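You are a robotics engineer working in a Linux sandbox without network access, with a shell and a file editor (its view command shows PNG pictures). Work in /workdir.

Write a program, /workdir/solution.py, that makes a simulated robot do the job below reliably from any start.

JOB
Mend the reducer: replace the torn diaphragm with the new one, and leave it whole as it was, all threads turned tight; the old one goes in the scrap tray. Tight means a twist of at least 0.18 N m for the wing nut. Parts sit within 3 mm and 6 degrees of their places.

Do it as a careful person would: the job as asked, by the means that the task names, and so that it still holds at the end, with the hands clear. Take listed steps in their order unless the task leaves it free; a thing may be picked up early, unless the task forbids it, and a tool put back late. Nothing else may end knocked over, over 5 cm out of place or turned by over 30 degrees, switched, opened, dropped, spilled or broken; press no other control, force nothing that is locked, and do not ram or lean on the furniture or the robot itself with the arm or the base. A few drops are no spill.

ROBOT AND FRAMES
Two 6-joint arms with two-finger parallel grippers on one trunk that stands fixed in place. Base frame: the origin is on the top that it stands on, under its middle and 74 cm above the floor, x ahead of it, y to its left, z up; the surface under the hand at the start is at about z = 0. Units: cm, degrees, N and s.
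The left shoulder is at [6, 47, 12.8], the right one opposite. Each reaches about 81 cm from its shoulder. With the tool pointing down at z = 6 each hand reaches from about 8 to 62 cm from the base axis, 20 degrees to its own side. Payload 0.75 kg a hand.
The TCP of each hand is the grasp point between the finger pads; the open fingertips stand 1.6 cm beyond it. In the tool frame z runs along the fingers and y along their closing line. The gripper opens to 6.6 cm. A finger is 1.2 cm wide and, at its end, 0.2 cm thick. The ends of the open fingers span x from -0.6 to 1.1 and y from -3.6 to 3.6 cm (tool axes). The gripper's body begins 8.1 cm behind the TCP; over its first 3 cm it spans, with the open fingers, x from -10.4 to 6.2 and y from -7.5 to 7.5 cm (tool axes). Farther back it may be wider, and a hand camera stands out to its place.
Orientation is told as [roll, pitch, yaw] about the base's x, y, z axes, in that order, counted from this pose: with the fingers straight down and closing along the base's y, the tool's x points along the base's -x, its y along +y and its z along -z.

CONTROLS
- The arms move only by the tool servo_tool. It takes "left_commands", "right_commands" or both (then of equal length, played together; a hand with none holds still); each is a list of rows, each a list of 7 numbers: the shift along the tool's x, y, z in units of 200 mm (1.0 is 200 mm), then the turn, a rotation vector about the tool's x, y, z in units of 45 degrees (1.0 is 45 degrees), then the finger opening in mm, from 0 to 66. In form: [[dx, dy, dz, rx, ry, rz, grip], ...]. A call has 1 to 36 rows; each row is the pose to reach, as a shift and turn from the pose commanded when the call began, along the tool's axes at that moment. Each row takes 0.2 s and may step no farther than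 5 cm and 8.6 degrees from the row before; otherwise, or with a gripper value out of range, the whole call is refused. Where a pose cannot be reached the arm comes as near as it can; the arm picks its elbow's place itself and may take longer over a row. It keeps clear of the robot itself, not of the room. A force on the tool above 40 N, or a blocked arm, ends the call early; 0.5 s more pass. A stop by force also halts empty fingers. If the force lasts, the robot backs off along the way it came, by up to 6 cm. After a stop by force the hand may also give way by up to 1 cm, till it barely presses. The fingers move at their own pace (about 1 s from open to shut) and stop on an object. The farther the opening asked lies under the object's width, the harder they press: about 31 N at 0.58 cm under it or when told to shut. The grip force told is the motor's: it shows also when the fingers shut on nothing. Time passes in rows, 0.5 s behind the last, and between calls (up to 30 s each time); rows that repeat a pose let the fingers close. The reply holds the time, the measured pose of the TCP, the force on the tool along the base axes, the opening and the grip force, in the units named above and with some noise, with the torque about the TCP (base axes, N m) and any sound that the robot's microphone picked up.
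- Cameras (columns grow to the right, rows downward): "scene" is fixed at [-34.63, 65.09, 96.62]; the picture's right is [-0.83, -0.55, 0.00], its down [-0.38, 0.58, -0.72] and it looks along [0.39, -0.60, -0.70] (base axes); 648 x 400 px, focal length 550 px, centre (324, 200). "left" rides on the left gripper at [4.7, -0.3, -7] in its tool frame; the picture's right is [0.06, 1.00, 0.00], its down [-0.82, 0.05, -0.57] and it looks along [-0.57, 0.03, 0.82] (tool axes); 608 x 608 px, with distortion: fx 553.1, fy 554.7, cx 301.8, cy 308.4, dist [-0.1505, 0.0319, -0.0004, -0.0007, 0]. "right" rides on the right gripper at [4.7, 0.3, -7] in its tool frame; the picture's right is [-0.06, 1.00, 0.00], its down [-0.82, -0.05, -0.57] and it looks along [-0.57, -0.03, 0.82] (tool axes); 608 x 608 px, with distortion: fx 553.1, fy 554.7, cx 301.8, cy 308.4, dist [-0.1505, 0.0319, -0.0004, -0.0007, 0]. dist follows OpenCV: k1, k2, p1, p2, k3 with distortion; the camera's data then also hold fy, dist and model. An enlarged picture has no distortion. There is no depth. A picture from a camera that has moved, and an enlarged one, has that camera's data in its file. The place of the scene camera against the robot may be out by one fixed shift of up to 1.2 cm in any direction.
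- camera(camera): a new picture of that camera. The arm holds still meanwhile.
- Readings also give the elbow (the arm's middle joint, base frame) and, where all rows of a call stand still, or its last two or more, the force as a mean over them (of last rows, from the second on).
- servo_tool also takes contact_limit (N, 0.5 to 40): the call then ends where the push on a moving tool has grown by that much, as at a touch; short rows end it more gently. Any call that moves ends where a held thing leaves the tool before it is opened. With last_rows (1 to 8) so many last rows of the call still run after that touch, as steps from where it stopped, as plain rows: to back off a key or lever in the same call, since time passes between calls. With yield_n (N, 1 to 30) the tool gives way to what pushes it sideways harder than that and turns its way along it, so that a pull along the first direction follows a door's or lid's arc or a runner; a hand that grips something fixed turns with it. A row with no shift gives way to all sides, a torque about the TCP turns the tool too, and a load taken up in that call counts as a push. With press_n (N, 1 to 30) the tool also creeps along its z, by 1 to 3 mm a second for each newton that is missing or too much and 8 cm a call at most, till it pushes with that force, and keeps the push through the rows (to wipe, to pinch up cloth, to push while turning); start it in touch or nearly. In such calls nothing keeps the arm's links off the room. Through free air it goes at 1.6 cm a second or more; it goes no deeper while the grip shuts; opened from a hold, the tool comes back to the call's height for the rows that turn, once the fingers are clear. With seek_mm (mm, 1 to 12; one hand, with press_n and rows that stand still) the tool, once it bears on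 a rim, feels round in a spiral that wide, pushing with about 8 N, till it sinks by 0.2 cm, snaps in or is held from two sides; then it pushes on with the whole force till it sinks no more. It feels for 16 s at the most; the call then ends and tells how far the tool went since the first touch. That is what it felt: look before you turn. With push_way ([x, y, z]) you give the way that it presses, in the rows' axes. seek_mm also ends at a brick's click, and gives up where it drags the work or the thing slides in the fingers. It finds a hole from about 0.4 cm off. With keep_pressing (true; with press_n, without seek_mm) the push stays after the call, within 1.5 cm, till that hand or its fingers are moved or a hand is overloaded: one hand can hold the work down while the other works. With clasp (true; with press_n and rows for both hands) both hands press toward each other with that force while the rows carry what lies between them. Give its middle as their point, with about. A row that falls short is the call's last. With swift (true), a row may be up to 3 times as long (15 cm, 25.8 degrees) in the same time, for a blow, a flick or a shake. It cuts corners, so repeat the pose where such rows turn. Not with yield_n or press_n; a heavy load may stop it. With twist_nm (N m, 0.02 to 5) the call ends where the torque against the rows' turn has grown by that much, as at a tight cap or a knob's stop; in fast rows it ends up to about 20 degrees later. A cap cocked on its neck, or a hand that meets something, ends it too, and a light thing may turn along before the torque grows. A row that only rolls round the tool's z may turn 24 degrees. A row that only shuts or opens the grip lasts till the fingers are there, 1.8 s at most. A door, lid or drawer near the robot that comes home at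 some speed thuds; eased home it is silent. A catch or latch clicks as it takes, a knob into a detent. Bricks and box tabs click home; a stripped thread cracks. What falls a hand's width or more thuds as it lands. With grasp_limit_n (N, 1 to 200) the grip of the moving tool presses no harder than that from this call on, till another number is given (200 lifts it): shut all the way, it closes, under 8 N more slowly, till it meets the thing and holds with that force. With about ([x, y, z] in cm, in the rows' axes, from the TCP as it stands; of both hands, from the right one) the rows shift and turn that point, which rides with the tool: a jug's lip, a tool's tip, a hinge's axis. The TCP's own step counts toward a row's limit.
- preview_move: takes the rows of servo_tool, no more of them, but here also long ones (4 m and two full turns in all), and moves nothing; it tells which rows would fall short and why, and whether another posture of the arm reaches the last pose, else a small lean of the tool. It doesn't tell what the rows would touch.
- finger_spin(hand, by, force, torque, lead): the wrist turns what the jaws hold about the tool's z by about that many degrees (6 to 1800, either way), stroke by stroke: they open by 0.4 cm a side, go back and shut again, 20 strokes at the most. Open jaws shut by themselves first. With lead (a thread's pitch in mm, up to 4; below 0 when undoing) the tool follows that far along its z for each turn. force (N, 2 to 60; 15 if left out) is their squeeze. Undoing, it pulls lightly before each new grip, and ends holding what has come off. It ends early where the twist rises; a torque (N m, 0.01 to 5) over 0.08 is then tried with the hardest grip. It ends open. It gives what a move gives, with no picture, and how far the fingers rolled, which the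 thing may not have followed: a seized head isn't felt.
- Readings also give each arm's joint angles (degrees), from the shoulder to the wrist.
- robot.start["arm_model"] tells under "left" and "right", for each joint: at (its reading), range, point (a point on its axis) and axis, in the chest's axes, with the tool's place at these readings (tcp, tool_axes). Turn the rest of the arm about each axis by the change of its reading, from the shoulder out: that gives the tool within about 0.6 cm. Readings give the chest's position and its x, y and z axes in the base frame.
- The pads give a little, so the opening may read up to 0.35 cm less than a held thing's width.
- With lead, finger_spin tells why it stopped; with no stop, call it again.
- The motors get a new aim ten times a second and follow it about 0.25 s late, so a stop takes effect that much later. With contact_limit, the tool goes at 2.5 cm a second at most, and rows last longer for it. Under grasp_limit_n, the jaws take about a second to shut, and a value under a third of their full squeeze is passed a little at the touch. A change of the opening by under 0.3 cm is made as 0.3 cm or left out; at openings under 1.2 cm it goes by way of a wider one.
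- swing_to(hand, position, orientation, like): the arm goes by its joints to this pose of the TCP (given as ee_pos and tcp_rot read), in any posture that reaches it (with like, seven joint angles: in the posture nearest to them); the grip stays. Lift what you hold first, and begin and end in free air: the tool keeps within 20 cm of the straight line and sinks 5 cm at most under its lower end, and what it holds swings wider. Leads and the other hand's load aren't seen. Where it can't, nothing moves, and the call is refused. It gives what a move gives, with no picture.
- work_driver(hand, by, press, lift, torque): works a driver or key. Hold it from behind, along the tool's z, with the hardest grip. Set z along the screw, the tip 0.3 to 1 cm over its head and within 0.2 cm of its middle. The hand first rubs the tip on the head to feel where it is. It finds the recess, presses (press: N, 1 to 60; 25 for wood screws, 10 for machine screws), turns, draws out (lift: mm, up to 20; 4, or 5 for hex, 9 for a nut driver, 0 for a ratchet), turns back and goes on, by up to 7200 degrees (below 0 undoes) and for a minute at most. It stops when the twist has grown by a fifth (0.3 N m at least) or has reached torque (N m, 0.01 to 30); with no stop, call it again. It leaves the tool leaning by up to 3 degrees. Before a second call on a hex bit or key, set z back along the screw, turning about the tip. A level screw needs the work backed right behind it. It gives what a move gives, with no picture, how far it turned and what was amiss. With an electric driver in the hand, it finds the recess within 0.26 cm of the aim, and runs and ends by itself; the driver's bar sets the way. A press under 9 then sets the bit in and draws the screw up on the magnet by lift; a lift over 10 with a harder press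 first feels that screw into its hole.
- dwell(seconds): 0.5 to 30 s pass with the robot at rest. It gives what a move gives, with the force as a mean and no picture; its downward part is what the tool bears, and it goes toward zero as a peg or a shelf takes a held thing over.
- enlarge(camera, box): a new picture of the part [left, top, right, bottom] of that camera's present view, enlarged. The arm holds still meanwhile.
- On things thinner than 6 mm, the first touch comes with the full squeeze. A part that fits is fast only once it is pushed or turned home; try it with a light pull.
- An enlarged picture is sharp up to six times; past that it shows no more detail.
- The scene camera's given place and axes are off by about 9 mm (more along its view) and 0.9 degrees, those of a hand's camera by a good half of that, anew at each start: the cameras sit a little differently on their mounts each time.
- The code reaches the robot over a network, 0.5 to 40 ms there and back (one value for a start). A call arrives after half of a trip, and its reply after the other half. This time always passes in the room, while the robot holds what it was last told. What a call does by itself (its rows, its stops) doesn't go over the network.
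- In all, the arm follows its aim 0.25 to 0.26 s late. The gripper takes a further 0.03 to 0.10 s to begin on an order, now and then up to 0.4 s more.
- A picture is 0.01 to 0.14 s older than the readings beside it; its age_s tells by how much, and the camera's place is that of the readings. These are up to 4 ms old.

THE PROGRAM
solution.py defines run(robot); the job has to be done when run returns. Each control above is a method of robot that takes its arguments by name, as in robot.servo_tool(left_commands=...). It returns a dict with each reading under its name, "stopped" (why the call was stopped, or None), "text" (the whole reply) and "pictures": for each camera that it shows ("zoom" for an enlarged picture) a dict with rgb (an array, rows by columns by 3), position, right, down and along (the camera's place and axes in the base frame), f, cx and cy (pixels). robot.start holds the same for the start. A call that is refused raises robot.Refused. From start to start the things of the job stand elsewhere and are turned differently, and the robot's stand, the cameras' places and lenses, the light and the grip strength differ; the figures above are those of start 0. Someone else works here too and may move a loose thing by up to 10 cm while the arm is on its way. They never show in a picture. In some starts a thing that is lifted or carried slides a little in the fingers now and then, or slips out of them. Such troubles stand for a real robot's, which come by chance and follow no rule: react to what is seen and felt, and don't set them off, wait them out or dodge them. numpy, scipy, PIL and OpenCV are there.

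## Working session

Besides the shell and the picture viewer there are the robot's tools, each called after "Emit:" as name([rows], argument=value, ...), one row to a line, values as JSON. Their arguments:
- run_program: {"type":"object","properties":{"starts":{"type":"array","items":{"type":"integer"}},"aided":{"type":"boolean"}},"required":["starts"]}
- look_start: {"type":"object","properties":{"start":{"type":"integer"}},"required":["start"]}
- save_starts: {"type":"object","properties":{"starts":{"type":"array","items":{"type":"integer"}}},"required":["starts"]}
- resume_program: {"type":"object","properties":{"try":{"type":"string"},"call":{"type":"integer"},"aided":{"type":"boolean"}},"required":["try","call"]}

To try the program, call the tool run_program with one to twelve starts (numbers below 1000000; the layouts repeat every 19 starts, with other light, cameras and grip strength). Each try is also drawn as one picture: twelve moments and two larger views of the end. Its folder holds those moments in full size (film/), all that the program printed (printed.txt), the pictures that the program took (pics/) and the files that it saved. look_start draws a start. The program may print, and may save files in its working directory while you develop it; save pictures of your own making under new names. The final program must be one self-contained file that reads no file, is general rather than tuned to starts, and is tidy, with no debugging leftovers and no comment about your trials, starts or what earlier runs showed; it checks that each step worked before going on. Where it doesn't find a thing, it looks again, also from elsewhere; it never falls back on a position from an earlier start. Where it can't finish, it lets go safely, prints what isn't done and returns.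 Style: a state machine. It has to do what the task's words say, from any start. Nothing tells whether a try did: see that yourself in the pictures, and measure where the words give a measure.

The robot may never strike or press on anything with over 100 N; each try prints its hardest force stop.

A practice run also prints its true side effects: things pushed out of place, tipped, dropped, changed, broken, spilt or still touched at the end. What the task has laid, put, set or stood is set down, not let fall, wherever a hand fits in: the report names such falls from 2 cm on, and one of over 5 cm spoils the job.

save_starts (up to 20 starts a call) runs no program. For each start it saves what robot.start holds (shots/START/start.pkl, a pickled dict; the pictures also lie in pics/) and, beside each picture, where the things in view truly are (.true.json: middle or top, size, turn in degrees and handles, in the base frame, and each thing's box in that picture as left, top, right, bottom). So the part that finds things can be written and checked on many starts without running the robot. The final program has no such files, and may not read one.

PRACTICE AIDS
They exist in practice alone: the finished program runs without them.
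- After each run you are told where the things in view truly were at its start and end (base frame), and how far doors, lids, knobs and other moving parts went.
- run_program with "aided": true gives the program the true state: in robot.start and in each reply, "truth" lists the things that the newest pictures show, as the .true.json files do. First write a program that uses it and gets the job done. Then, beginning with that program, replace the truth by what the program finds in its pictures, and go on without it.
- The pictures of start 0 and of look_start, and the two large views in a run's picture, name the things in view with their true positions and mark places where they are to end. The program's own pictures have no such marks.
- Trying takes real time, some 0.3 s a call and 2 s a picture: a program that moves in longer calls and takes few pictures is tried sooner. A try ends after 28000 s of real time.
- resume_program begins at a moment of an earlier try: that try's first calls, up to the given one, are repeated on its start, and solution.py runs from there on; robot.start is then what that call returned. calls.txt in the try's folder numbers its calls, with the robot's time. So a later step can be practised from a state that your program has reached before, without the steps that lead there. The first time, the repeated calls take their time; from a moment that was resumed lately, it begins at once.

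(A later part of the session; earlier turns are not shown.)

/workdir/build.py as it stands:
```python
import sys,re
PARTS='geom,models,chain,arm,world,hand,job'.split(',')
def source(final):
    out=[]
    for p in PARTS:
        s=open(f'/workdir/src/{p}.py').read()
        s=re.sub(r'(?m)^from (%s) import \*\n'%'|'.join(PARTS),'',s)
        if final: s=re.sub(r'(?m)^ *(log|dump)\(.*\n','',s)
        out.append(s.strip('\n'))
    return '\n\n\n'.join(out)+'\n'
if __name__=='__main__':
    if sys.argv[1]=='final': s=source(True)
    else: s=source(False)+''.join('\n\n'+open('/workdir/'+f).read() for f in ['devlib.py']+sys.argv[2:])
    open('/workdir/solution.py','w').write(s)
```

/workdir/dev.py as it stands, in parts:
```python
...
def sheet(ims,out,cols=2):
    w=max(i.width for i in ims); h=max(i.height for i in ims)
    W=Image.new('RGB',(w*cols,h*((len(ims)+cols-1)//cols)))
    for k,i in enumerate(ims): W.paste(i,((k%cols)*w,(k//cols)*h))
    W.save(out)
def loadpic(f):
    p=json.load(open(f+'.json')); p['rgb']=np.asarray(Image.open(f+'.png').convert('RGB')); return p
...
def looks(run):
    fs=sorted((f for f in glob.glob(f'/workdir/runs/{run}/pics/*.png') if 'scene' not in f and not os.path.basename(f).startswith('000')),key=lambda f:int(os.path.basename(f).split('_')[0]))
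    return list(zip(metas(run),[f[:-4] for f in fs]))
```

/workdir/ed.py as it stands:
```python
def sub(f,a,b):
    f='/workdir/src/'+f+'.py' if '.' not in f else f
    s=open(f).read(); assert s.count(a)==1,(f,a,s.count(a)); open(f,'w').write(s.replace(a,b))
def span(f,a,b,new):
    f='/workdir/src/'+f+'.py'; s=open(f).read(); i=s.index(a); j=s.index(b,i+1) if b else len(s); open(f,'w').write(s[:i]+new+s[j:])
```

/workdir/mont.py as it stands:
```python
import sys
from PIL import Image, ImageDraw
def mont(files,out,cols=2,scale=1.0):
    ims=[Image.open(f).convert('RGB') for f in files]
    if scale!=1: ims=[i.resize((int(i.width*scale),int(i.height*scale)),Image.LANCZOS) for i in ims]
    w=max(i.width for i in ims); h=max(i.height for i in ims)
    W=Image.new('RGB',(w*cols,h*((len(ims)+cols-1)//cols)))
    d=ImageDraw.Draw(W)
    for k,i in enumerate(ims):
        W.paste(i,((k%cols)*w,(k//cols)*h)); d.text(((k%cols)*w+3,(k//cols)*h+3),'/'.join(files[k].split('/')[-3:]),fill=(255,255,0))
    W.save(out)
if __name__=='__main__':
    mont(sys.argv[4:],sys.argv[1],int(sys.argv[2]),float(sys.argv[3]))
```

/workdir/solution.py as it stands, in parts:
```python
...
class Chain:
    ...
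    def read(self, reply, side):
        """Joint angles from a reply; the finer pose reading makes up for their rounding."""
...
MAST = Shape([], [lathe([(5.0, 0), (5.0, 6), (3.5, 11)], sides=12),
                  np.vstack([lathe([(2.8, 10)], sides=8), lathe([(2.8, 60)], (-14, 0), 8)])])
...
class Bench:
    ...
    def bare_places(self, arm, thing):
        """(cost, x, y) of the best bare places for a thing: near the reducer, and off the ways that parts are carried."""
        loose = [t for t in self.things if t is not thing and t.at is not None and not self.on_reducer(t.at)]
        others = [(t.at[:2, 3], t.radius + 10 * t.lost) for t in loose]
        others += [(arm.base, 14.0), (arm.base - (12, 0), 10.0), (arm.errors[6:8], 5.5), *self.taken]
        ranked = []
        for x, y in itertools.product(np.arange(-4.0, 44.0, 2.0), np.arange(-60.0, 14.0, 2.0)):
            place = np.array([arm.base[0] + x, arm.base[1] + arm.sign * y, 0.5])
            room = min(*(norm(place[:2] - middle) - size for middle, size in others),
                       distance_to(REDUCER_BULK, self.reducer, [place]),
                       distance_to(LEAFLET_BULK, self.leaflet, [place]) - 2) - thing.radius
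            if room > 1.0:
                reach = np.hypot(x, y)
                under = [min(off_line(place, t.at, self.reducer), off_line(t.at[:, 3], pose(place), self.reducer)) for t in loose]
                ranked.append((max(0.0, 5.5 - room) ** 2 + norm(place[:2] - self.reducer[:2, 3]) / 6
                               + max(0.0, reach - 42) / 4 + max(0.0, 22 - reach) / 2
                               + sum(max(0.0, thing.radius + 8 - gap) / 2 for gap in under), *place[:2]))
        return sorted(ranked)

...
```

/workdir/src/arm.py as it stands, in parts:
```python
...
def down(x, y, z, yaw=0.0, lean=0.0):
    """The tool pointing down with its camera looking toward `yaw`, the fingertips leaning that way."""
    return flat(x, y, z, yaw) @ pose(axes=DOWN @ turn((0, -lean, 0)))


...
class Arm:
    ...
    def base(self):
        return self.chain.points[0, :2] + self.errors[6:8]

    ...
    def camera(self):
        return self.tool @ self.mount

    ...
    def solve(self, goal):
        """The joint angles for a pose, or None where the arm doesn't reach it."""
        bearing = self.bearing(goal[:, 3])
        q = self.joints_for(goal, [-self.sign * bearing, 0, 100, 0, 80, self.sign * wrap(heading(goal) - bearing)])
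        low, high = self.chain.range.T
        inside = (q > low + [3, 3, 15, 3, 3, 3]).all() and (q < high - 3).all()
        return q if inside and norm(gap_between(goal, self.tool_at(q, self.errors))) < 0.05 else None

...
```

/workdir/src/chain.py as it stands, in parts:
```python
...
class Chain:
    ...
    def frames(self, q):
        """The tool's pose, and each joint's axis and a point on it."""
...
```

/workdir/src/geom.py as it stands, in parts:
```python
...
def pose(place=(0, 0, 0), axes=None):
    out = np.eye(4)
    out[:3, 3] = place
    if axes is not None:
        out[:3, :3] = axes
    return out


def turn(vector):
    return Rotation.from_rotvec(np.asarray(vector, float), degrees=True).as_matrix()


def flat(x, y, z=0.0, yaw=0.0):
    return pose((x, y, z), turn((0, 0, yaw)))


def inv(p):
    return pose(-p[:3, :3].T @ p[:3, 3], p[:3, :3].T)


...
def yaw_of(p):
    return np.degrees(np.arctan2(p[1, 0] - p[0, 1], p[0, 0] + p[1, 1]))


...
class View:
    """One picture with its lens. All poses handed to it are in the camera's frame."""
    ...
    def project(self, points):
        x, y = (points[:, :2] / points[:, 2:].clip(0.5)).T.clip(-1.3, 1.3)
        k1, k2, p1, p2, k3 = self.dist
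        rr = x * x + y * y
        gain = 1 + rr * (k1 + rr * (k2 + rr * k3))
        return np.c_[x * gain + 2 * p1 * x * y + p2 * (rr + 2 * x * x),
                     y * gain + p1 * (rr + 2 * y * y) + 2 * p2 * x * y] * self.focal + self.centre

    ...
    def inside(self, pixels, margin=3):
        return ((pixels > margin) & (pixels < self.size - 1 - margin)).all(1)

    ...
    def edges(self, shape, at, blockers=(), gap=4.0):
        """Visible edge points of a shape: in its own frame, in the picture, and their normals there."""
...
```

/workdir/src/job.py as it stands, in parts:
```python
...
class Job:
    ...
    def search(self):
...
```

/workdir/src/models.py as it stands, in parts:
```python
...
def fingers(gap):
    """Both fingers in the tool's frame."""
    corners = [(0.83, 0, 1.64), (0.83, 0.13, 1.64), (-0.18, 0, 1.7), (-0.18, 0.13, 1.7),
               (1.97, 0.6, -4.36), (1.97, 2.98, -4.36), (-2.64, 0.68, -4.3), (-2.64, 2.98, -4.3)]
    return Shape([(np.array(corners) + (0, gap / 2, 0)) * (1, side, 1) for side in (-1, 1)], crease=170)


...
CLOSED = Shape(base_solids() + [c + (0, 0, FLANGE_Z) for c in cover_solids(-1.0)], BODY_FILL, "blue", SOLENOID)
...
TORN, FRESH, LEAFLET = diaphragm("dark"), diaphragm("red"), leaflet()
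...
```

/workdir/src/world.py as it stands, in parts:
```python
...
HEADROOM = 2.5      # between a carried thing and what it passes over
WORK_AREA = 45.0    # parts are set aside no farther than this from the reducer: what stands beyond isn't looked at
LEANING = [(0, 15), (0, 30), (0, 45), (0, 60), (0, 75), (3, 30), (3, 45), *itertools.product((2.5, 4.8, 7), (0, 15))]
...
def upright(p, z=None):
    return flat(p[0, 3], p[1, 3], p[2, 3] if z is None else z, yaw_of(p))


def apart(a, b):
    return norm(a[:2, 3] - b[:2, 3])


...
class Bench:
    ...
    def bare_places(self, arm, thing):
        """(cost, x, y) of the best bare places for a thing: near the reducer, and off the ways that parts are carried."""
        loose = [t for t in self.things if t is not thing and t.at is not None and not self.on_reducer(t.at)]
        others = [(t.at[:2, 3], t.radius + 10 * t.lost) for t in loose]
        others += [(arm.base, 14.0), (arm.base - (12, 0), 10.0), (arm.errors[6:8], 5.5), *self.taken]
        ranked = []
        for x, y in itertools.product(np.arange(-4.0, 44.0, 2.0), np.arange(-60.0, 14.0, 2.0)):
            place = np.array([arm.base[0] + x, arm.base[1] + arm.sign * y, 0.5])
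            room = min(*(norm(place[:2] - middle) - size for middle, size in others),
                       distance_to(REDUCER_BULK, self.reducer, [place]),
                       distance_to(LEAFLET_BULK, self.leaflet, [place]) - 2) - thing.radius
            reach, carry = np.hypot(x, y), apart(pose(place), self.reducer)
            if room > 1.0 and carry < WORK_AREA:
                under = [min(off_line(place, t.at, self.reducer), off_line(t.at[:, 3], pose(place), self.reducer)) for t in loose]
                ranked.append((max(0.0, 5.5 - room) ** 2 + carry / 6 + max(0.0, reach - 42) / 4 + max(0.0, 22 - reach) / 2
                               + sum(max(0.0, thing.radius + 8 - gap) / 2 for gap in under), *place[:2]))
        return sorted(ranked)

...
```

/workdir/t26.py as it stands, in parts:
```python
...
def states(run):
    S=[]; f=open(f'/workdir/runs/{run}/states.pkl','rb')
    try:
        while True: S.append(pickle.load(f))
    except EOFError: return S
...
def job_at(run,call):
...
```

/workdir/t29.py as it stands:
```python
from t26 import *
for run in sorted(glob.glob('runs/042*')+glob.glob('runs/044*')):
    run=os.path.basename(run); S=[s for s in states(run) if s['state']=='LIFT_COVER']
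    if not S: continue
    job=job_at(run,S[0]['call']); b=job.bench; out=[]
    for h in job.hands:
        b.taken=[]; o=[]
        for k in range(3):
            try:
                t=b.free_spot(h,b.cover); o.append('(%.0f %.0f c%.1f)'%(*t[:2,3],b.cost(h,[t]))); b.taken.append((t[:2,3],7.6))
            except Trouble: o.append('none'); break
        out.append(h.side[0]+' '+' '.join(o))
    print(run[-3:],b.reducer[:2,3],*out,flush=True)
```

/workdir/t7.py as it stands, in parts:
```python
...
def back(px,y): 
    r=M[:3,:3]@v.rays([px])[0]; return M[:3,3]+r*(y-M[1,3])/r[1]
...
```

```bash
cd /workdir && python3 - <<'E'
from ed import *
sub('world','''            reach, carry = np.hypot(x, y), apart(pose(place), self.reducer)
            if room > 1.0 and carry < WORK_AREA:
''','''            if room > 1.0:
                reach, carry = np.hypot(x, y), apart(pose(place), self.reducer)
''')
sub('world','''max(0.0, 5.5 - room) ** 2 + carry / 6 + max(0.0, reach - 42) / 4 + max(0.0, 22 - reach) / 2
''','''max(0.0, 5.5 - room) ** 2 + carry / 6 + max(0.0, carry - WORK_AREA) ** 2
                               + max(0.0, reach - 42) / 4 + max(0.0, 22 - reach) / 2
''')
sub('world','''# parts are set aside no farther than this from the reducer: what stands beyond isn't looked at''','''# the hands keep within about this distance of the reducer: what stands beyond isn't looked at''')
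E
python3 t29.py
```

```text
240 [13.7 16.2] l (44 43 c0.0) (30 57 c0.0) (46 61 c28.2) r (26 -31 c0.0) (42 -27 c3.9) (38 -43 c156.8)
241 [13.4 14.6] l (32 43 c0.0) (24 59 c0.0) (46 53 c0.3) r (33 -27 c0.0) (49 -31 c43.4) (31 -45 c118.1)
242 [13.9  2.4] l (30 45 c0.0) (46 49 c37.6) none r (36 -24 c0.0) (30 -42 c0.0) (46 -38 c1.0)
243 [28.7 11.9] l (44 54 c0.0) (30 42 c0.0) (12 -6 c0.3) r (6 -14 c0.0) (46 -30 c0.0) (30 -38 c0.0)
244 [14.4  6.2] l (31 39 c0.0) (47 35 c0.1) (27 55 c0.1) r (34 -35 c0.0) (28 -51 c53.6) (48 -45 c94.1)
245 [14.8  5. ] l (32 49 c0.0) (48 53 c60.9) none r (41 -20 c0.0) (33 -38 c0.0) (49 -42 c56.3)
247 [12.5  7.6] l (44 39 c0.0) (26 39 c0.0) (30 55 c0.1) r (32 -33 c0.0) (26 -49 c56.7) (46 -43 c100.5)
248 [11.9  1.4] l (35 38 c0.0) (7 20 c0.0) (25 52 c1.9) r (34 -37 c0.0) (28 -53 c36.1) (46 -49 c98.9)
249 [17.3  7.6] l (44 44 c0.0) (28 36 c0.0) (28 54 c0.0) r (39 -30 c0.0) (-1 -16 c0.0) (27 -42 c0.0)
250 [20.8  4. ] l (33 29 c0.0) (49 39 c0.0) (33 49 c0.0) r (39 -39 c0.1) (3 -21 c0.0) (29 -53 c37.9)
251 [29.5 10.7] l (47 42 c0.0) (31 56 c0.0) (13 -8 c0.4) r (7 -18 c0.0) (49 -30 c0.0) (15 -2 c0.0)
246 [17.7  7.8] l (47 42 c0.0) (29 40 c0.0) (27 58 c0.3) r (40 -30 c0.0) (0 -16 c0.0) (26 -40 c0.0)
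252 [26.7 -6.6] l (49 33 c0.0) (5 19 c0.0) (29 31 c0.0) r (50 -41 c0.0) (4 -21 c0.0) (38 -53 c0.0)
253 [14.1  9. ] l (30 53 c0.0) (48 53 c30.6) none r (38 -20 c0.0) (30 -36 c0.0) (48 -34 c9.7)
254 [17.5  6.2] l (33 49 c0.0) (29 33 c0.0) (49 45 c1.2) r (43 -23 c0.0) (33 -37 c0.0) (53 -37 c23.1)
255 [18.8 -0.2] l (43 38 c0.0) (-1 22 c0.0) (25 38 c0.0) r (42 -36 c0.0) (30 -48 c0.0) (46 -52 c57.2)
256 [19.9  3.4] l (44 30 c0.0) (32 46 c0.0) (26 30 c0.0) r (36 -40 c0.1) (28 -56 c71.2) (48 -52 c114.9)
257 [24.4  2.8] l (38 46 c0.0) (6 14 c0.0) (26 32 c0.0) r (46 -35 c0.0) (2 -21 c0.0) (32 -47 c0.0)
258 [13.4  4.4] l (-0 23 c0.0) (40 41 c0.0) (26 53 c0.0) r (36 -33 c0.0) (30 -49 c20.3) (48 -45 c79.8)
259 [16.3 14.7] l (34 40 c0.0) (30 58 c0.0) (48 50 c0.0) r (31 -30 c0.0) (49 -26 c11.9) (43 -42 c140.3)
260 [13. 16.] l (32 45 c0.0) (24 61 c0.0) (46 55 c0.1) r (32 -26 c0.0) (48 -30 c43.4) (30 -44 c118.5)
261 [15.1  3.3] l (30 48 c0.0) (46 52 c50.8) none r (39 -24 c0.0) (31 -42 c0.0) (49 -38 c3.0)
262 [28.3  9.8] l (42 53 c0.0) (12 -9 c0.4) (28 41 c0.0) r (7 -19 c0.0) (49 -31 c0.0) (33 -41 c0.0)
```

```bash
cd /workdir && python3 build.py dev && python3 -c "import ast;ast.parse(open('solution.py').read())"
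```

```text
(no output)
```

Emit:
run_program(starts=[263,264,265,266,267,268,269,270,271,272,273,274])

```text
start 263: the program ran to its end; ended at 235 s after 97 calls; force stops 0; side effects: none; picture: runs/045_start263/film.png
truly, at the start (base frame, cm): new diaphragm middle [10.2, 29.4, 1.1], turned -5.0 degrees; reducer cover middle [14.5, 4.0, 7.1], turned -90.0 degrees; wing nut middle [14.5, 10.6, 6.5], turned -90.0 degrees; wing nut middle [14.5, -2.6, 6.5], turned -90.0 degrees; scrap top [14.5, -27.0, 0.4], turned -90.0 degrees; leaflet middle [37.9, 0.5, 13.3], turned -95.0 degrees; scrap tray middle [14.5, -27.0, 1.4], turned -90.0 degrees
truly, at the end (base frame, cm): new diaphragm middle [10.2, 29.4, 1.1], turned -5.0 degrees; reducer cover middle [14.5, 4.0, 7.1], turned -90.0 degrees; wing nut middle [14.5, 10.6, 6.5], turned -90.0 degrees; wing nut middle [14.5, -2.6, 6.5], turned -90.0 degrees; scrap top [14.5, -27.0, 0.4], turned -90.0 degrees; scrap tray middle [14.5, -27.0, 1.4], turned -90.0 degrees
Trouble in the step 'find the reducer and its leaflet': the reducer or its leaflet isn't found
Trouble in the step 'find the reducer and its leaflet': the reducer or its leaflet isn't found
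Trouble in the step 'find the reducer and its leaflet': the reducer or its leaflet isn't found
Trouble in the step 'find the reducer and its leaflet': the reducer or its leaflet isn't found
Trouble in the step 'find the reducer and its leaflet': the reducer or its leaflet isn't found
Trouble in the step 'find the reducer and its leaflet': the reducer or its leaflet isn't found
Trouble in the step 'find the reducer and its leaflet': the reducer or its leaflet isn't found
Not done: find the reducer and its leaflet; find the loose things; set a fallen thing down flat; take off the wing nuts; lift off the cover; put the torn diaphragm in the scrap tray; seat the new diaphragm; put the cover back; put the wing nuts on their studs; run the wing nuts down; turn the wing nuts tight

start 264: the program ran to its end; ended at 1214 s after 659 calls; force stops 0; side effects: none; picture: runs/045_start264/film.png
truly, at the start (base frame, cm): new diaphragm middle [7.3, 24.4, 1.1], turned -42.0 degrees; reducer cover middle [14.5, 4.0, 7.1], turned -90.0 degrees; wing nut middle [14.5, 10.6, 6.5], turned -90.0 degrees; wing nut middle [14.5, -2.6, 6.5], turned -90.0 degrees; leaflet middle [38.1, 14.8, 13.3], turned -80.0 degrees; scrap tray middle [14.5, -27.0, 1.4], turned -90.0 degrees
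truly, at the end (base frame, cm): reducer cover middle [14.5, 4.1, 7.1], turned -90.0 degrees; wing nut middle [14.5, 10.6, 6.5], turned -11.0 degrees; wing nut middle [14.5, -2.6, 6.5], turned -122.0 degrees; torn diaphragm middle [14.6, -27.0, 1.5], turned -57.0 degrees; scrap top [14.5, -27.0, 0.4], turned -90.0 degrees; scrap tray middle [14.5, -27.0, 1.4], turned -90.0 degrees; leaflet middle [38.1, 14.8, 13.3], turned -80.0 degrees
The reducer is mended.

start 265: the program ran to its end; ended at 1173 s after 654 calls; force stops 0; side effects: none; picture: runs/045_start265/film.png
truly, at the start (base frame, cm): new diaphragm middle [15.0, 24.3, 1.1], turned 11.0 degrees; reducer cover middle [19.5, 9.0, 7.1], turned -90.0 degrees; wing nut middle [19.5, 15.6, 6.5], turned -90.0 degrees; wing nut middle [19.5, 2.4, 6.5], turned -90.0 degrees; scrap top [19.5, -22.0, 0.4], turned -90.0 degrees; leaflet middle [44.5, 7.0, 13.3], turned -87.0 degrees; scrap tray middle [19.5, -22.0, 1.4], turned -90.0 degrees
truly, at the end (base frame, cm): reducer cover middle [19.5, 8.9, 7.1], turned -89.0 degrees; wing nut middle [19.5, 15.6, 6.5], turned 0.0 degrees; wing nut middle [19.5, 2.4, 6.5], turned -63.0 degrees; torn diaphragm middle [19.4, -21.7, 1.5], turned -120.0 degrees; scrap top [19.6, -21.9, 0.4], turned -90.0 degrees; scrap tray middle [19.6, -21.9, 1.4], turned -90.0 degrees
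The reducer is mended.

start 266: the program ran to its end; ended at 1229 s after 660 calls; force stops 0; side effects: none; picture: runs/045_start266/film.png
truly, at the start (base frame, cm): new diaphragm middle [22.4, 20.3, 1.1], turned 78.0 degrees; reducer cover middle [14.5, 4.0, 7.1], turned -90.0 degrees; wing nut middle [14.5, 10.6, 6.5], turned -90.0 degrees; wing nut middle [14.5, -2.6, 6.5], turned -90.0 degrees; scrap top [14.5, -27.0, 0.4], turned -90.0 degrees; leaflet middle [43.0, -0.9, 13.3], turned -89.0 degrees; scrap tray middle [14.5, -27.0, 1.4], turned -90.0 degrees
truly, at the end (base frame, cm): reducer cover middle [14.5, 4.0, 7.1], turned -90.0 degrees; wing nut middle [14.5, 10.6, 6.5], turned 139.0 degrees; wing nut middle [14.5, -2.6, 6.5], turned -76.0 degrees; torn diaphragm middle [14.5, -26.8, 1.5], turned -135.0 degrees; scrap top [14.5, -27.0, 0.4], turned -90.0 degrees; scrap tray middle [14.5, -27.0, 1.4], turned -90.0 degrees
The reducer is mended.

start 267: the program ran to its end; ended at 1250 s after 689 calls; force stops 0; side effects: none; picture: runs/045_start267/film.png
truly, at the start (base frame, cm): new diaphragm middle [17.6, 33.5, 1.1], turned 1.0 degrees; reducer cover middle [14.5, 4.0, 7.1], turned -90.0 degrees; wing nut middle [14.5, 10.6, 6.5], turned -90.0 degrees; wing nut middle [14.5, -2.6, 6.5], turned -90.0 degrees; leaflet middle [41.0, 5.3, 13.3], turned -71.0 degrees; scrap tray middle [14.5, -27.0, 1.4], turned -90.0 degrees
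truly, at the end (base frame, cm): reducer cover middle [14.5, 4.0, 7.1], turned -90.0 degrees; wing nut middle [14.5, 10.6, 6.5], turned -61.0 degrees; wing nut middle [14.5, -2.6, 6.5], turned -61.0 degrees; torn diaphragm middle [14.5, -26.9, 1.5], turned -133.0 degrees; scrap top [14.5, -27.0, 0.4], turned -90.0 degrees; scrap tray middle [14.5, -27.0, 1.4], turned -90.0 degrees
The reducer is mended.

start 268: the program ran to its end; ended at 1212 s after 683 calls; force stops 0; side effects: none; picture: runs/045_start268/film.png
truly, at the start (base frame, cm): new diaphragm middle [11.2, 28.2, 1.1], turned -34.0 degrees; reducer cover middle [19.5, 9.0, 7.1], turned -90.0 degrees; wing nut middle [19.5, 15.6, 6.5], turned -90.0 degrees; wing nut middle [19.5, 2.4, 6.5], turned -90.0 degrees; scrap top [19.5, -22.0, 0.4], turned -90.0 degrees; scrap tray middle [19.5, -22.0, 1.4], turned -90.0 degrees; leaflet middle [51.9, 8.1, 13.3], turned -95.0 degrees
truly, at the end (base frame, cm): reducer cover middle [19.4, 9.0, 7.1], turned -90.0 degrees; wing nut middle [19.5, 15.6, 6.5], turned 124.0 degrees; wing nut middle [19.5, 2.4, 6.5], turned -88.0 degrees; torn diaphragm middle [19.5, -22.1, 1.5], turned -120.0 degrees; scrap top [19.5, -22.0, 0.4], turned -90.0 degrees; scrap tray middle [19.5, -22.0, 1.4], turned -90.0 degrees
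The reducer is mended.

start 269: the program ran to its end; ended at 1180 s after 642 calls; force stops 0; side effects: none; picture: runs/045_start269/film.png
truly, at the start (base frame, cm): new diaphragm middle [14.4, 30.1, 1.1], turned -72.0 degrees; reducer cover middle [19.5, 4.0, 7.1], turned -90.0 degrees; wing nut middle [19.5, 10.6, 6.5], turned -90.0 degrees; wing nut middle [19.5, -2.6, 6.5], turned -90.0 degrees; scrap top [19.5, -27.0, 0.4], turned -90.0 degrees; leaflet middle [46.3, -5.3, 13.3], turned -110.0 degrees; scrap tray middle [19.5, -27.0, 1.4], turned -90.0 degrees
truly, at the end (base frame, cm): reducer cover middle [19.5, 3.9, 7.1], turned -90.0 degrees; wing nut middle [19.5, 10.6, 6.5], turned -168.0 degrees; wing nut middle [19.5, -2.6, 6.5], turned -102.0 degrees; torn diaphragm middle [19.6, -26.8, 1.5], turned -135.0 degrees; scrap top [19.5, -26.9, 0.4], turned -90.0 degrees; scrap tray middle [19.5, -26.9, 1.4], turned -90.0 degrees; white spirit bottle middle [57.0, 63.0, 12.2], turned -100.0 degrees
The reducer is mended.

start 270: the program ran to its end; ended at 1175 s after 663 calls; force stops 0; side effects: none; picture: runs/045_start270/film.png
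truly, at the start (base frame, cm): new diaphragm middle [11.9, 25.6, 1.1], turned -103.0 degrees; reducer cover middle [29.5, 9.0, 7.1], turned -90.0 degrees; wing nut middle [29.5, 15.6, 6.5], turned -90.0 degrees; wing nut middle [29.5, 2.4, 6.5], turned -90.0 degrees; scrap top [29.5, -22.0, 0.4], turned -90.0 degrees; leaflet middle [51.6, 3.3, 13.3], turned -99.0 degrees; scrap tray middle [29.5, -22.0, 1.4], turned -90.0 degrees
truly, at the end (base frame, cm): reducer cover middle [29.4, 9.1, 7.1], turned -90.0 degrees; wing nut middle [29.5, 15.6, 6.5], turned 178.0 degrees; wing nut middle [29.5, 2.4, 6.5], turned 132.0 degrees; torn diaphragm middle [29.5, -21.7, 1.5], turned -110.0 degrees; scrap top [29.6, -21.9, 0.4], turned -90.0 degrees; scrap tray middle [29.6, -21.9, 1.4], turned -90.0 degrees
Trouble in the step 'put the cover back': the cover is no longer where it was
The reducer is mended.

start 271: the program ran to its end; ended at 1230 s after 684 calls; force stops 0; side effects: none; picture: runs/045_start271/film.png
truly, at the start (base frame, cm): new diaphragm middle [23.4, 15.8, 1.1], turned -150.0 degrees; reducer cover middle [24.5, -6.0, 7.1], turned -90.0 degrees; wing nut middle [24.5, 0.6, 6.5], turned -90.0 degrees; wing nut middle [24.5, -12.6, 6.5], turned -90.0 degrees; scrap top [24.5, -37.0, 0.4], turned -90.0 degrees; leaflet middle [52.2, -2.9, 13.3], turned -76.0 degrees; scrap tray middle [24.5, -37.0, 1.4], turned -90.0 degrees
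truly, at the end (base frame, cm): reducer cover middle [24.5, -6.1, 7.1], turned -90.0 degrees; wing nut middle [24.5, 0.6, 6.5], turned -24.0 degrees; wing nut middle [24.5, -12.6, 6.5], turned -111.0 degrees; torn diaphragm middle [24.6, -37.0, 1.5], turned -67.0 degrees; scrap top [24.5, -37.0, 0.4], turned -90.0 degrees; scrap tray middle [24.5, -37.0, 1.4], turned -90.0 degrees
The reducer is mended.

start 272: the program ran to its end; ended at 1225 s after 671 calls; force stops 0; side effects: none; picture: runs/045_start272/film.png
truly, at the start (base frame, cm): new diaphragm middle [15.1, 29.3, 1.1], turned -70.0 degrees; reducer cover middle [14.5, 9.0, 7.1], turned -90.0 degrees; wing nut middle [14.5, 15.6, 6.5], turned -90.0 degrees; wing nut middle [14.5, 2.4, 6.5], turned -90.0 degrees; scrap top [14.5, -22.0, 0.4], turned -90.0 degrees; leaflet middle [35.1, 20.7, 13.3], turned -90.0 degrees; scrap tray middle [14.5, -22.0, 1.4], turned -90.0 degrees
truly, at the end (base frame, cm): reducer cover middle [14.5, 8.9, 7.1], turned -90.0 degrees; wing nut middle [14.5, 15.6, 6.5], turned -12.0 degrees; wing nut middle [14.5, 2.4, 6.5], turned -162.0 degrees; torn diaphragm middle [14.5, -21.7, 1.5], turned -118.0 degrees; scrap top [14.5, -22.0, 0.4], turned -90.0 degrees; lid middle [52.0, 68.0, 23.6], turned -100.0 degrees; leaflet middle [35.1, 20.7, 13.3], turned -90.0 degrees; white spirit bottle middle [52.0, 68.0, 12.2], turned -100.0 degrees; scrap tray middle [14.5, -22.0, 1.4], turned -90.0 degrees
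Trouble in the step 'put the torn diaphragm in the scrap tray': the torn diaphragm slipped out of the fingers
The reducer is mended.

start 273: the program ran to its end; ended at 1257 s after 686 calls; force stops 0; side effects: none; picture: runs/045_start273/film.png
truly, at the start (base frame, cm): new diaphragm middle [15.2, 23.0, 1.1], turned 162.0 degrees; reducer cover middle [14.5, 4.0, 7.1], turned -90.0 degrees; wing nut middle [14.5, 10.6, 6.5], turned -90.0 degrees; wing nut middle [14.5, -2.6, 6.5], turned -90.0 degrees; scrap top [14.5, -27.0, 0.4], turned -90.0 degrees; leaflet middle [46.3, 9.2, 13.3], turned -96.0 degrees; scrap tray middle [14.5, -27.0, 1.4], turned -90.0 degrees
truly, at the end (base frame, cm): reducer cover middle [14.5, 4.1, 7.1], turned -90.0 degrees; wing nut middle [14.5, 10.6, 6.5], turned -69.0 degrees; wing nut middle [14.5, -2.6, 6.5], turned -120.0 degrees; torn diaphragm middle [14.6, -26.8, 1.5], turned -140.0 degrees; scrap top [14.5, -27.0, 0.4], turned -90.0 degrees; scrap tray middle [14.5, -27.0, 1.4], turned -90.0 degrees
Trouble in the step 'seat the new diaphragm': the new diaphragm slipped out of the fingers
Trouble in the step 'seat the new diaphragm': the new diaphragm slipped out of the fingers
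The reducer is mended.

start 274: the program ran to its end; ended at 1277 s after 708 calls; force stops 0; side effects: none; picture: runs/045_start274/film.png
truly, at the start (base frame, cm): new diaphragm middle [25.6, 22.1, 1.1], turned 0.0 degrees; reducer cover middle [19.5, -1.0, 7.1], turned -90.0 degrees; wing nut middle [19.5, 5.6, 6.5], turned -90.0 degrees; wing nut middle [19.5, -7.6, 6.5], turned -90.0 degrees; scrap top [19.5, -32.0, 0.4], turned -90.0 degrees; leaflet middle [45.0, -0.7, 13.3], turned -92.0 degrees; scrap tray middle [19.5, -32.0, 1.4], turned -90.0 degrees
truly, at the end (base frame, cm): reducer cover middle [19.5, -1.0, 7.1], turned -90.0 degrees; wing nut middle [19.5, 5.6, 6.5], turned -21.0 degrees; wing nut middle [19.5, -7.6, 6.5], turned -58.0 degrees; torn diaphragm middle [19.4, -32.0, 1.5], turned -56.0 degrees; scrap top [19.5, -32.0, 0.4], turned -90.0 degrees; lid middle [57.0, 58.0, 23.6], turned -100.0 degrees; scrap tray middle [19.5, -32.0, 1.4], turned -90.0 degrees; white spirit bottle middle [57.0, 58.0, 12.2], turned -100.0 degrees
Trouble in the step 'put the cover back': the cover slipped out of the fingers
The reducer is mended.
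```

```bash
cd /workdir && head -24 runs/045_start263/log.txt | cut -c1-150; python3 mont.py tmp/m.png 3 0.8 runs/045_start263/d00[0-5]_scan.jpg; echo; for r in runs/03[69]* runs/037* runs/04[245]*; do echo -n "${r: -3}:"; grep -m2 " scan " $r/log.txt | awk '{printf " %.2f",$5}'; echo -n "  "; done
```

```text
[0 c0] ===== CLEAR_VIEW
[0 c2] ===== SURVEY
[0 c7] scan 0.48/186/c0.4 0.34423745 [14.19  3.7   0.   -0.01  0.    0.55]
[1 c8] scan 0.26/238/c0.5 0.20028505 [37.52 16.01  0.    0.02  0.03 85.11]
[2 c9] scan 0.57/281/c0.1 0.28432092 [15.37  2.88 -0.03 -0.04  0.01  2.07]
[3 c11] scan 0.57/128/c0.5 0.4232723 [15.01 17.76  0.    0.    0.03 -3.22]
[4 c13] scan 0.42/270/c0.5 0.3268643 [ 14.02 -28.81   0.     0.01  -0.   -89.86]
[5 c15] scan 0.44/147/c0.5 0.33064866 [  13.12    0.86    0.     -0.06    0.01 -179.94]
[6 c17] scan 0.61/76/c0.5 0.42517513 [  15.68    2.46    0.     -0.     -0.01 -178.67]
[7 c17] TROUBLE the reducer or its leaflet isn't found
[7 c17] ===== RECOVER
[7 c17] ===== SURVEY
[7 c20] scan 0.47/185/c0.4 0.3382287 [14.17  3.7   0.   -0.    0.    0.96]
[8 c21] scan 0.24/229/c0.5 0.18719466 [37.7  15.53  0.01  0.    0.01 84.97]
[9 c22] scan 0.58/283/c0.1 0.29048875 [15.26  3.03 -0.03 -0.03 -0.04  1.88]
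[10 c24] scan 0.49/73/c0.5 0.33585164 [ 13.75 -11.62  -0.    -0.     0.02  -3.  ]
[11 c26] scan 0.41/265/c0.5 0.32027957 [ 14.01 -28.86   0.     0.    -0.   -89.9 ]
[12 c28] scan 0.42/156/c0.5 0.31506735 [  13.39    0.85    0.     -0.01   -0.   -179.49]
[13 c30] scan 0.61/102/c0.2 0.2927896 [15.58  2.52  0.   -0.01  0.01 -0.86]
[14 c30] TROUBLE the reducer or its leaflet isn't found
[14 c30] ===== RECOVER
[14 c30] ===== SURVEY
[14 c33] scan 0.48/185/c0.4 0.34373057 [14.17  3.71  0.   -0.    0.01  0.99]
[15 c34] scan 0.22/235/c0.5 0.1727317 [36.88  3.04  0.    0.    0.   85.08]

t25: 0.62 0.55  t29: 0.61 0.78  t30: 0.46 0.53  t31: 0.50 0.54  t33: 0.58 0.52  t34: 0.54 0.55  t35: 0.55 0.69  t36: 0.58 0.44  t37: 0.48 0.29  t38: 0.47 0.90  t43: 0.57 0.64  t47: 0.58 0.59  220: 0.64 0.87  221: 0.63 0.79  222: 0.59 0.92  223: 0.62 0.88  224: 0.59 0.67  225: 0.65 0.91  226: 0.54 0.90  227: 0.52 0.86  228: 0.56 0.92  229: 0.65 0.90  230: 0.48 0.91  231: 0.53 0.89  201: 0.53 0.92  202: 0.63 0.90  204: 0.55 0.90  207: 0.52 0.90  208: 0.56 0.89  213: 0.69 0.90  215: 0.52 0.89  216: 0.56 0.91  218: 0.48 0.58  219: 0.59 0.89  220: 0.64 0.87  t34: 0.54 0.78  240: 0.55 0.89  241: 0.55 0.81  242: 0.58 0.90  243: 0.48 0.82  244: 0.54 0.92  245: 0.59 0.70  246: 0.59 0.90  247: 0.46 0.91  248: 0.55 0.88  249: 0.59 0.65  250: 0.55 0.90  251: 0.64 0.91  246: 0.59 0.90  252: 0.62 0.90  253: 0.56 0.69  254: 0.52 0.67  255: 0.55 0.53  256: 0.66 0.90  257: 0.57 0.90  258: 0.59 0.90  259: 0.55 0.90  260: 0.71 0.92  261: 0.62 0.91  262: 0.56 0.69  263: 0.34 0.20  264: 0.59 0.89  265: 0.66 0.92  266: 0.59 0.90  267: 0.54 0.66  268: 0.54 0.88  269: 0.51 0.88  270: 0.44 0.65  271: 0.59 0.89  272: 0.53 0.88  273: 0.59 0.89  274: 0.62 0.90  
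```

View /workdir/tmp/m.png

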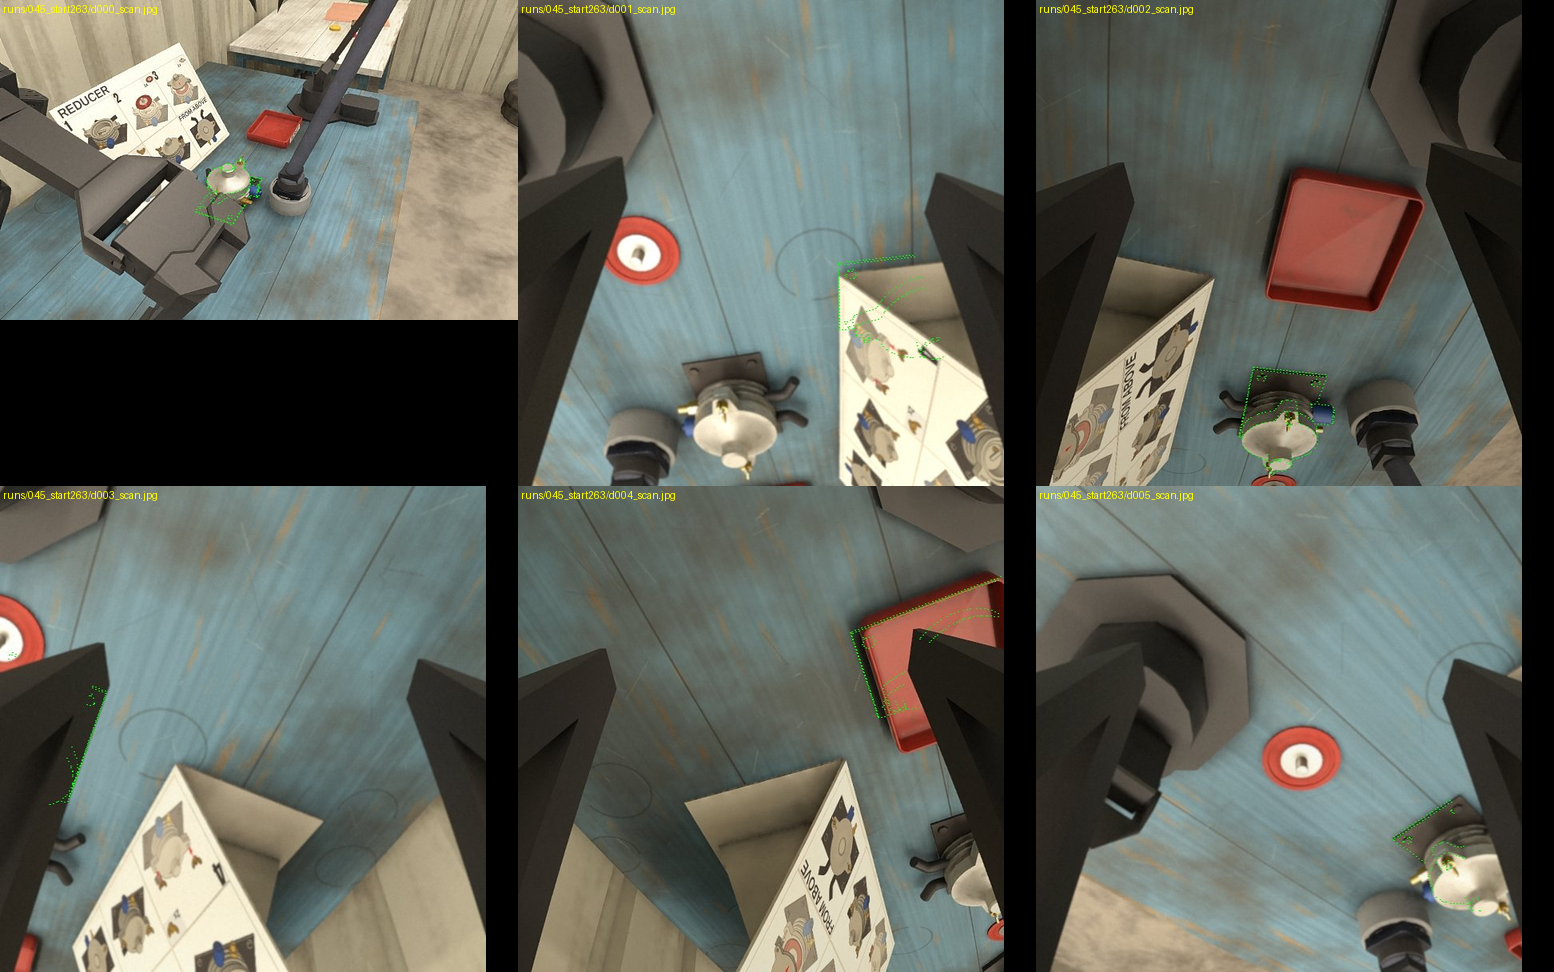

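```bash
cd /workdir && python3 - <<'E'
import glob,json,numpy as np,os
np.set_printoptions(suppress=True,precision=1,linewidth=220)
P={}
for f in glob.glob('runs/*/pics/000_scene.json')+glob.glob('shots/*/pics/000_scene.json'):
    s=int(f.split('/')[1].split('start')[-1]); j=json.load(open(f)); P[s]=np.r_[j['position'],np.degrees(np.arctan2(j['along'][1],j['along'][0])),np.degrees(np.arcsin(j['along'][2])),j['f']]
A=np.array(list(P.values())); print(len(A)); print(np.percentile(A,[0,5,25,50,75,95,100],axis=0))
for s in sorted(P,key=lambda s:-P[s][0])[:10]: print(s,P[s])
print(P[263])
E
python3 - <<'E'
import sys; sys.path.insert(0,'/workdir')
from dev import *
ims=[]
for r in ['045_start263','045_start270','042_start247','036_start37','037_start218','039_start230']:
    fs=sorted(glob.glob(f'/workdir/runs/{r}/pics/*_scene.png'))
    ims.append(Image.open(fs[1]).convert('RGB').resize((518,320)))
sheet(ims,'/workdir/tmp/m.png',3)
E
```

```text
115
[[-71.7 -86.9  60.3 -82.7 -72.2 415.6]
 [-54.1 -67.4  64.9 -65.5 -56.2 456.6]
 [-35.  -32.9  72.5 -50.  -50.1 491.2]
 [-27.4  42.1  78.5 -43.1 -45.8 544.2]
 [-20.5  50.7  87.8  39.1 -39.2 549.5]
 [ -9.   73.9 112.5  58.7 -33.9 549.5]
 [  3.7 102.5 135.   62.5 -28.1 549.5]]
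118 [  3.7  99.3  84.4 -82.7 -35.3 549.5]
23 [  2.2  99.9  83.  -81.8 -34.6 549.5]
100 [ -6.2 -18.7  96.1  12.5 -72.2 542.6]
3 [ -6.3  51.8  88.  -65.2 -60.  457.8]
38 [ -7.3  49.1  74.  -69.2 -47.2 468.2]
114 [ -8.5  44.   78.2 -66.7 -50.9 472.4]
213 [ -9.2 -15.3  97.7  28.8 -65.5 549.5]
4 [ -9.5  43.3  87.  -53.8 -61.4 460.2]
107 [-11.3 -73.7  75.3  61.3 -36.3 549.5]
230 [-12.4 -53.4  91.7  49.5 -49.1 535.6]
[-20.   63.   64.8 -66.2 -38.1 465.1]
```

View /workdir/tmp/m.png

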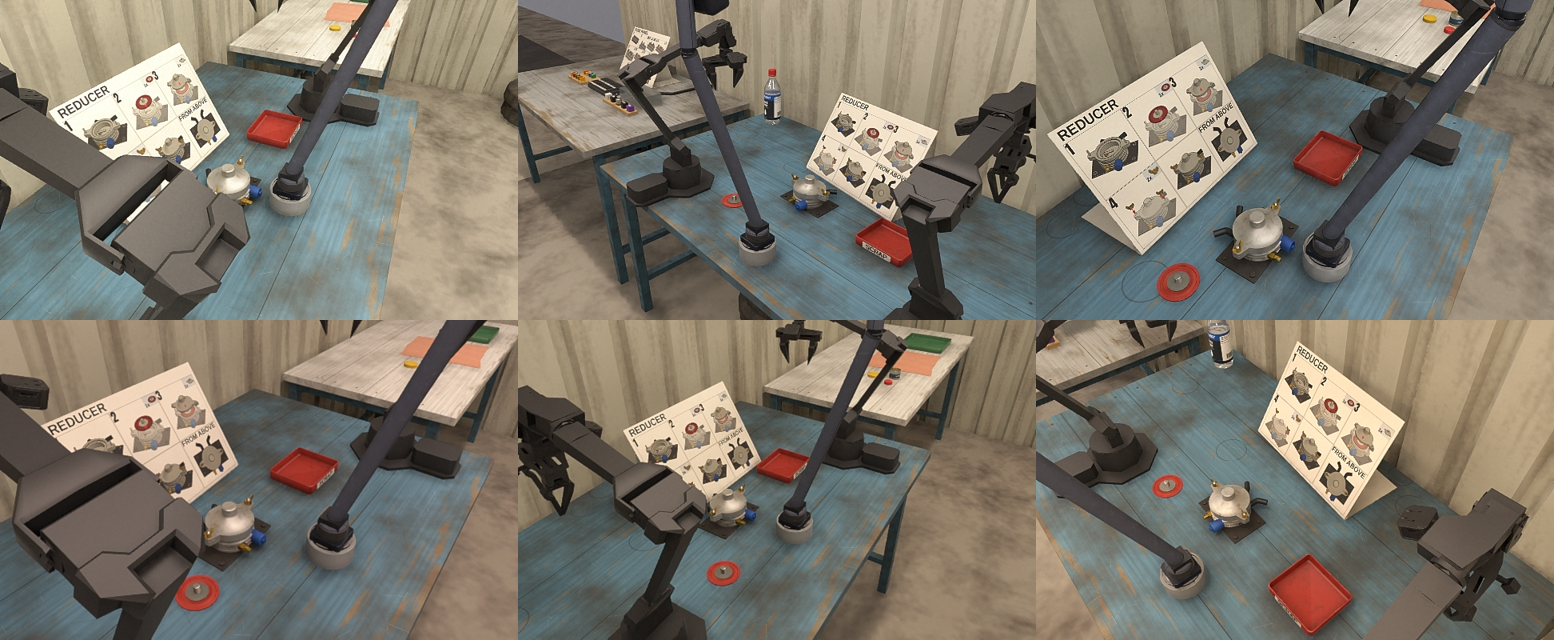

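```bash
cd /workdir && cat > t30.py <<'E'
from t26 import *
import time
np.set_printoptions(suppress=True,precision=1,linewidth=220)
def levelled(camera,at):
    z=(camera@at)[:3,2]; fix=Rotation.align_vectors([[0,0,1]],[z])[0].as_matrix()
    return upright(pose(camera[:3,3],fix@camera[:3,:3])@at,0.0)
def scan(view,camera,blockers,shape,yaws,known,pitches,sigma):
    step=12; shrink={LEAFLET:3}.get(shape,2); back=inv(camera)
    guesses=[pose(axes=turn((p,0,0)))@back@flat(x,y,0,yaw) for x in range(0,66,step) for y in range(-48,49,step) for yaw in yaws for p in pitches]
    guesses=[g for g in guesses if g[2,3]>20 and view.inside(view.project(g[None,:3,3]),-20)[0]]
    bl=blockers+[(o,back@at) for o,at in known]
    fit=view.search(shape,guesses,0.65*step*view.focal[0]/min(g[2,3] for g in guesses),sigma,bl,shrink,12)
    return fit,fit.count/max(1,len(view.edges(shape,fit.at)[0]))
runs=sorted(os.path.basename(r) for r in glob.glob('runs/045*'))[int(sys.argv[1])::2]
for run in runs:
    S=states(run)[-1]; red,leaf=S['reducer'],S['leaflet']
    if red is None: red,leaf=flat(14.5,4),flat(37.9,.5,0,-5)
    L=looks(run)
    for side in('left','right'):
        m,f=[(m,f) for m,f in L if m['side']==side][0]
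        view=View(loadpic(f)); cam=m['tool']@m['mount']; bl=[(fingers(m['gap']),inv(m['mount']))]; o=[]
        for shape,yaws,ref,pitches in((CLOSED,range(0,360,15),red,(0,)),(CLOSED,range(0,360,15),red,(-4,0,4)),(LEAFLET,range(-48,49,8),leaf,(-4,0,4))):
            t=time.time(); fit,part=scan(view,cam,bl,shape,yaws,[(MAST,np.eye(4))],pitches,[3,3,2,4,4,10])
            e=inv(ref)@levelled(cam,fit.at)
            o.append('%.2f %.2f %s %.0f (%.0fs) |'%(fit.merit,part,e[:2,3],yaw_of(e),time.time()-t))
        print(run[-3:],side[0],*o,flush=True)
E
python3 t30.py 0 > tmp/a.txt 2>&1 & cd /workdir && python3 t30.py 1 > tmp/b.txt 2>&1; wait; cat tmp/a.txt tmp/b.txt
python3 - <<'E'
import sys; sys.path.insert(0,'/workdir')
from t26 import *
job=job_at('045_start263',2)
for h in job.hands[:1]:
    for r,z,b in((20,31,0),(32,34,0),(38,34,0),(38,37,0),(44,35,0),(30,33,50),(30,33,-50)):
        g=down(h.base[0]+r*np.cos(np.radians(b)),h.base[1]+r*np.sin(np.radians(b)),z,-105+b); q=h.solve(g)
        print(r,z,b,q,None if q is None else h.chain.frames(q)[2][2])
E
```

```text
263 l 0.32 0.99 [0.2 0.4] -1 (3s) | 0.32 0.99 [0.2 0.4] -1 (11s) | 0.78 0.65 [0.4 1.1] -0 (3s) |
263 r 0.35 1.00 [-0.2 -0.3] 0 (3s) | 0.35 1.00 [-0.2 -0.3] 0 (9s) | 0.63 0.74 [ 0.6 -2.4] -0 (3s) |
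265 l 0.46 1.01 [2.3 0.1] 4 (3s) | 0.47 1.00 [2.3 0.1] 4 (9s) | 0.75 0.57 [3.1 1.9] 4 (4s) |
265 r 0.44 1.01 [-1.2  0.2] 1 (4s) | 0.44 1.01 [-1.2  0.2] 1 (9s) | 0.46 0.59 [ 0.6 -3.1] -12 (3s) |
267 l 0.49 1.00 [0.4 1.1] 1 (3s) | 0.49 1.00 [0.4 1.1] 1 (9s) | 0.61 0.83 [1.9 6.1] 6 (3s) |
267 r 0.53 0.93 [-5.3 -1.1] 5 (3s) | 0.53 0.93 [-5.3 -1.1] 5 (8s) | 0.51 0.54 [-4.9  2.5] 7 (3s) |
269 l 0.51 1.01 [2.2 1.7] 3 (3s) | 0.51 1.01 [2.2 1.7] 3 (9s) | 0.76 0.50 [2.5 0.4] 3 (3s) |
269 r 0.59 0.27 [ 22.1 -20.3] 166 (3s) | 0.60 0.27 [ 22.4 -21.3] 166 (9s) | 0.68 0.71 [-0.3 -1.8] -1 (3s) |
271 l 0.48 0.28 [17.  21.3] -168 (3s) | 0.51 0.31 [16.5 23.7] -168 (8s) | 0.43 1.00 [-4.9 40.8] -13 (4s) |
271 r 0.40 1.00 [2.3 0.1] -3 (3s) | 0.43 1.00 [2.3 0.1] -3 (8s) | 0.70 0.46 [4.6 5. ] -4 (4s) |
273 l 0.44 0.99 [ 1.8 -0.3] -0 (3s) | 0.44 0.99 [ 1.8 -0.3] -0 (9s) | 0.77 0.94 [3.  2.2] -2 (3s) |
273 r 0.33 0.99 [ 1.9 -0.5] -0 (3s) | 0.34 0.97 [ 1.9 -0.7] -0 (9s) | 0.80 0.66 [2.2 0.4] -0 (3s) |
264 l 0.24 0.99 [ 1.7 -6.8] -2 (3s) | 0.44 0.99 [ 2.8 -2.2] 1 (10s) | 0.81 0.83 [ 2.  -1.3] 1 (3s) |
264 r 0.44 0.27 [ 31.5 -28.2] -105 (3s) | 0.53 0.42 [32.4 -7.6] 165 (10s) | 0.62 0.70 [-3.3 -9.3] -1 (3s) |
266 l 0.49 1.01 [-0.7  2.5] -0 (3s) | 0.49 1.01 [-0.7  2.5] -0 (8s) | 0.68 0.61 [0.  5.1] -0 (3s) |
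266 r 0.40 0.99 [-1.3  1.5] 2 (3s) | 0.40 0.99 [-1.3  1.3] 2 (9s) | 0.58 0.60 [-0.5  2.5] 2 (3s) |
268 l 0.36 1.00 [-0.3  0.6] -2 (3s) | 0.36 1.00 [-0.3  0.6] -2 (9s) | 0.74 0.40 [  4.2 -18.5] 2 (3s) |
268 r 0.59 0.26 [ 22.5 -26.1] 166 (3s) | 0.64 0.28 [ 22.5 -26. ] 166 (8s) | 0.72 0.33 [ 0.6 -4.9] 2 (3s) |
270 l 0.51 0.28 [17.  10.6] -166 (3s) | 0.52 0.31 [16.5 12.3] -166 (9s) | 0.68 0.42 [ 1.4 -2.4] 1 (3s) |
270 r 0.36 1.00 [2.6 1.9] 4 (3s) | 0.36 1.00 [2.6 1.9] 4 (8s) | 0.66 0.39 [ 0.7 -4.1] 4 (3s) |
272 l 0.44 1.00 [-4.8  2.9] -6 (3s) | 0.44 1.00 [-4.8  2.9] -6 (8s) | 0.53 0.75 [11.9  5. ] 18 (3s) |
272 r 0.35 1.00 [1.6 1.3] -2 (3s) | 0.35 0.98 [1.6 1.4] -2 (9s) | 0.51 0.92 [15.4 15.9] -24 (3s) |
274 l 0.47 1.00 [-0.5  3.3] 2 (3s) | 0.47 1.00 [-0.5  3.3] 2 (10s) | 0.49 0.50 [-0.4  4.3] 2 (3s) |
274 r 0.51 0.99 [-0.1  4.3] -1 (3s) | 0.51 0.99 [-0.1  4.3] -1 (9s) | 0.38 0.58 [ 1. 20.] -3 (4s) |
20 31 0 [   0.   -27.7  100.6   -0.1  107.1 -105. ] [-2.7 47.  42.1]
32 34 0 [   0.    -3.7   72.5   -0.1  111.2 -105. ] [10.  47.  43.1]
38 34 0 [   0.     9.3   56.    -0.1  114.7 -105.1] [16.7 47.  41.5]
38 37 0 None None
44 35 0 None None
30 33 50 [ -50.    -8.3   79.6   -0.1  108.7 -105. ] [ 7.  48.2 43.4]
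30 33 -50 [  50.    -8.3   79.6   -0.1  108.7 -105. ] [ 7.  45.8 43.4]
```

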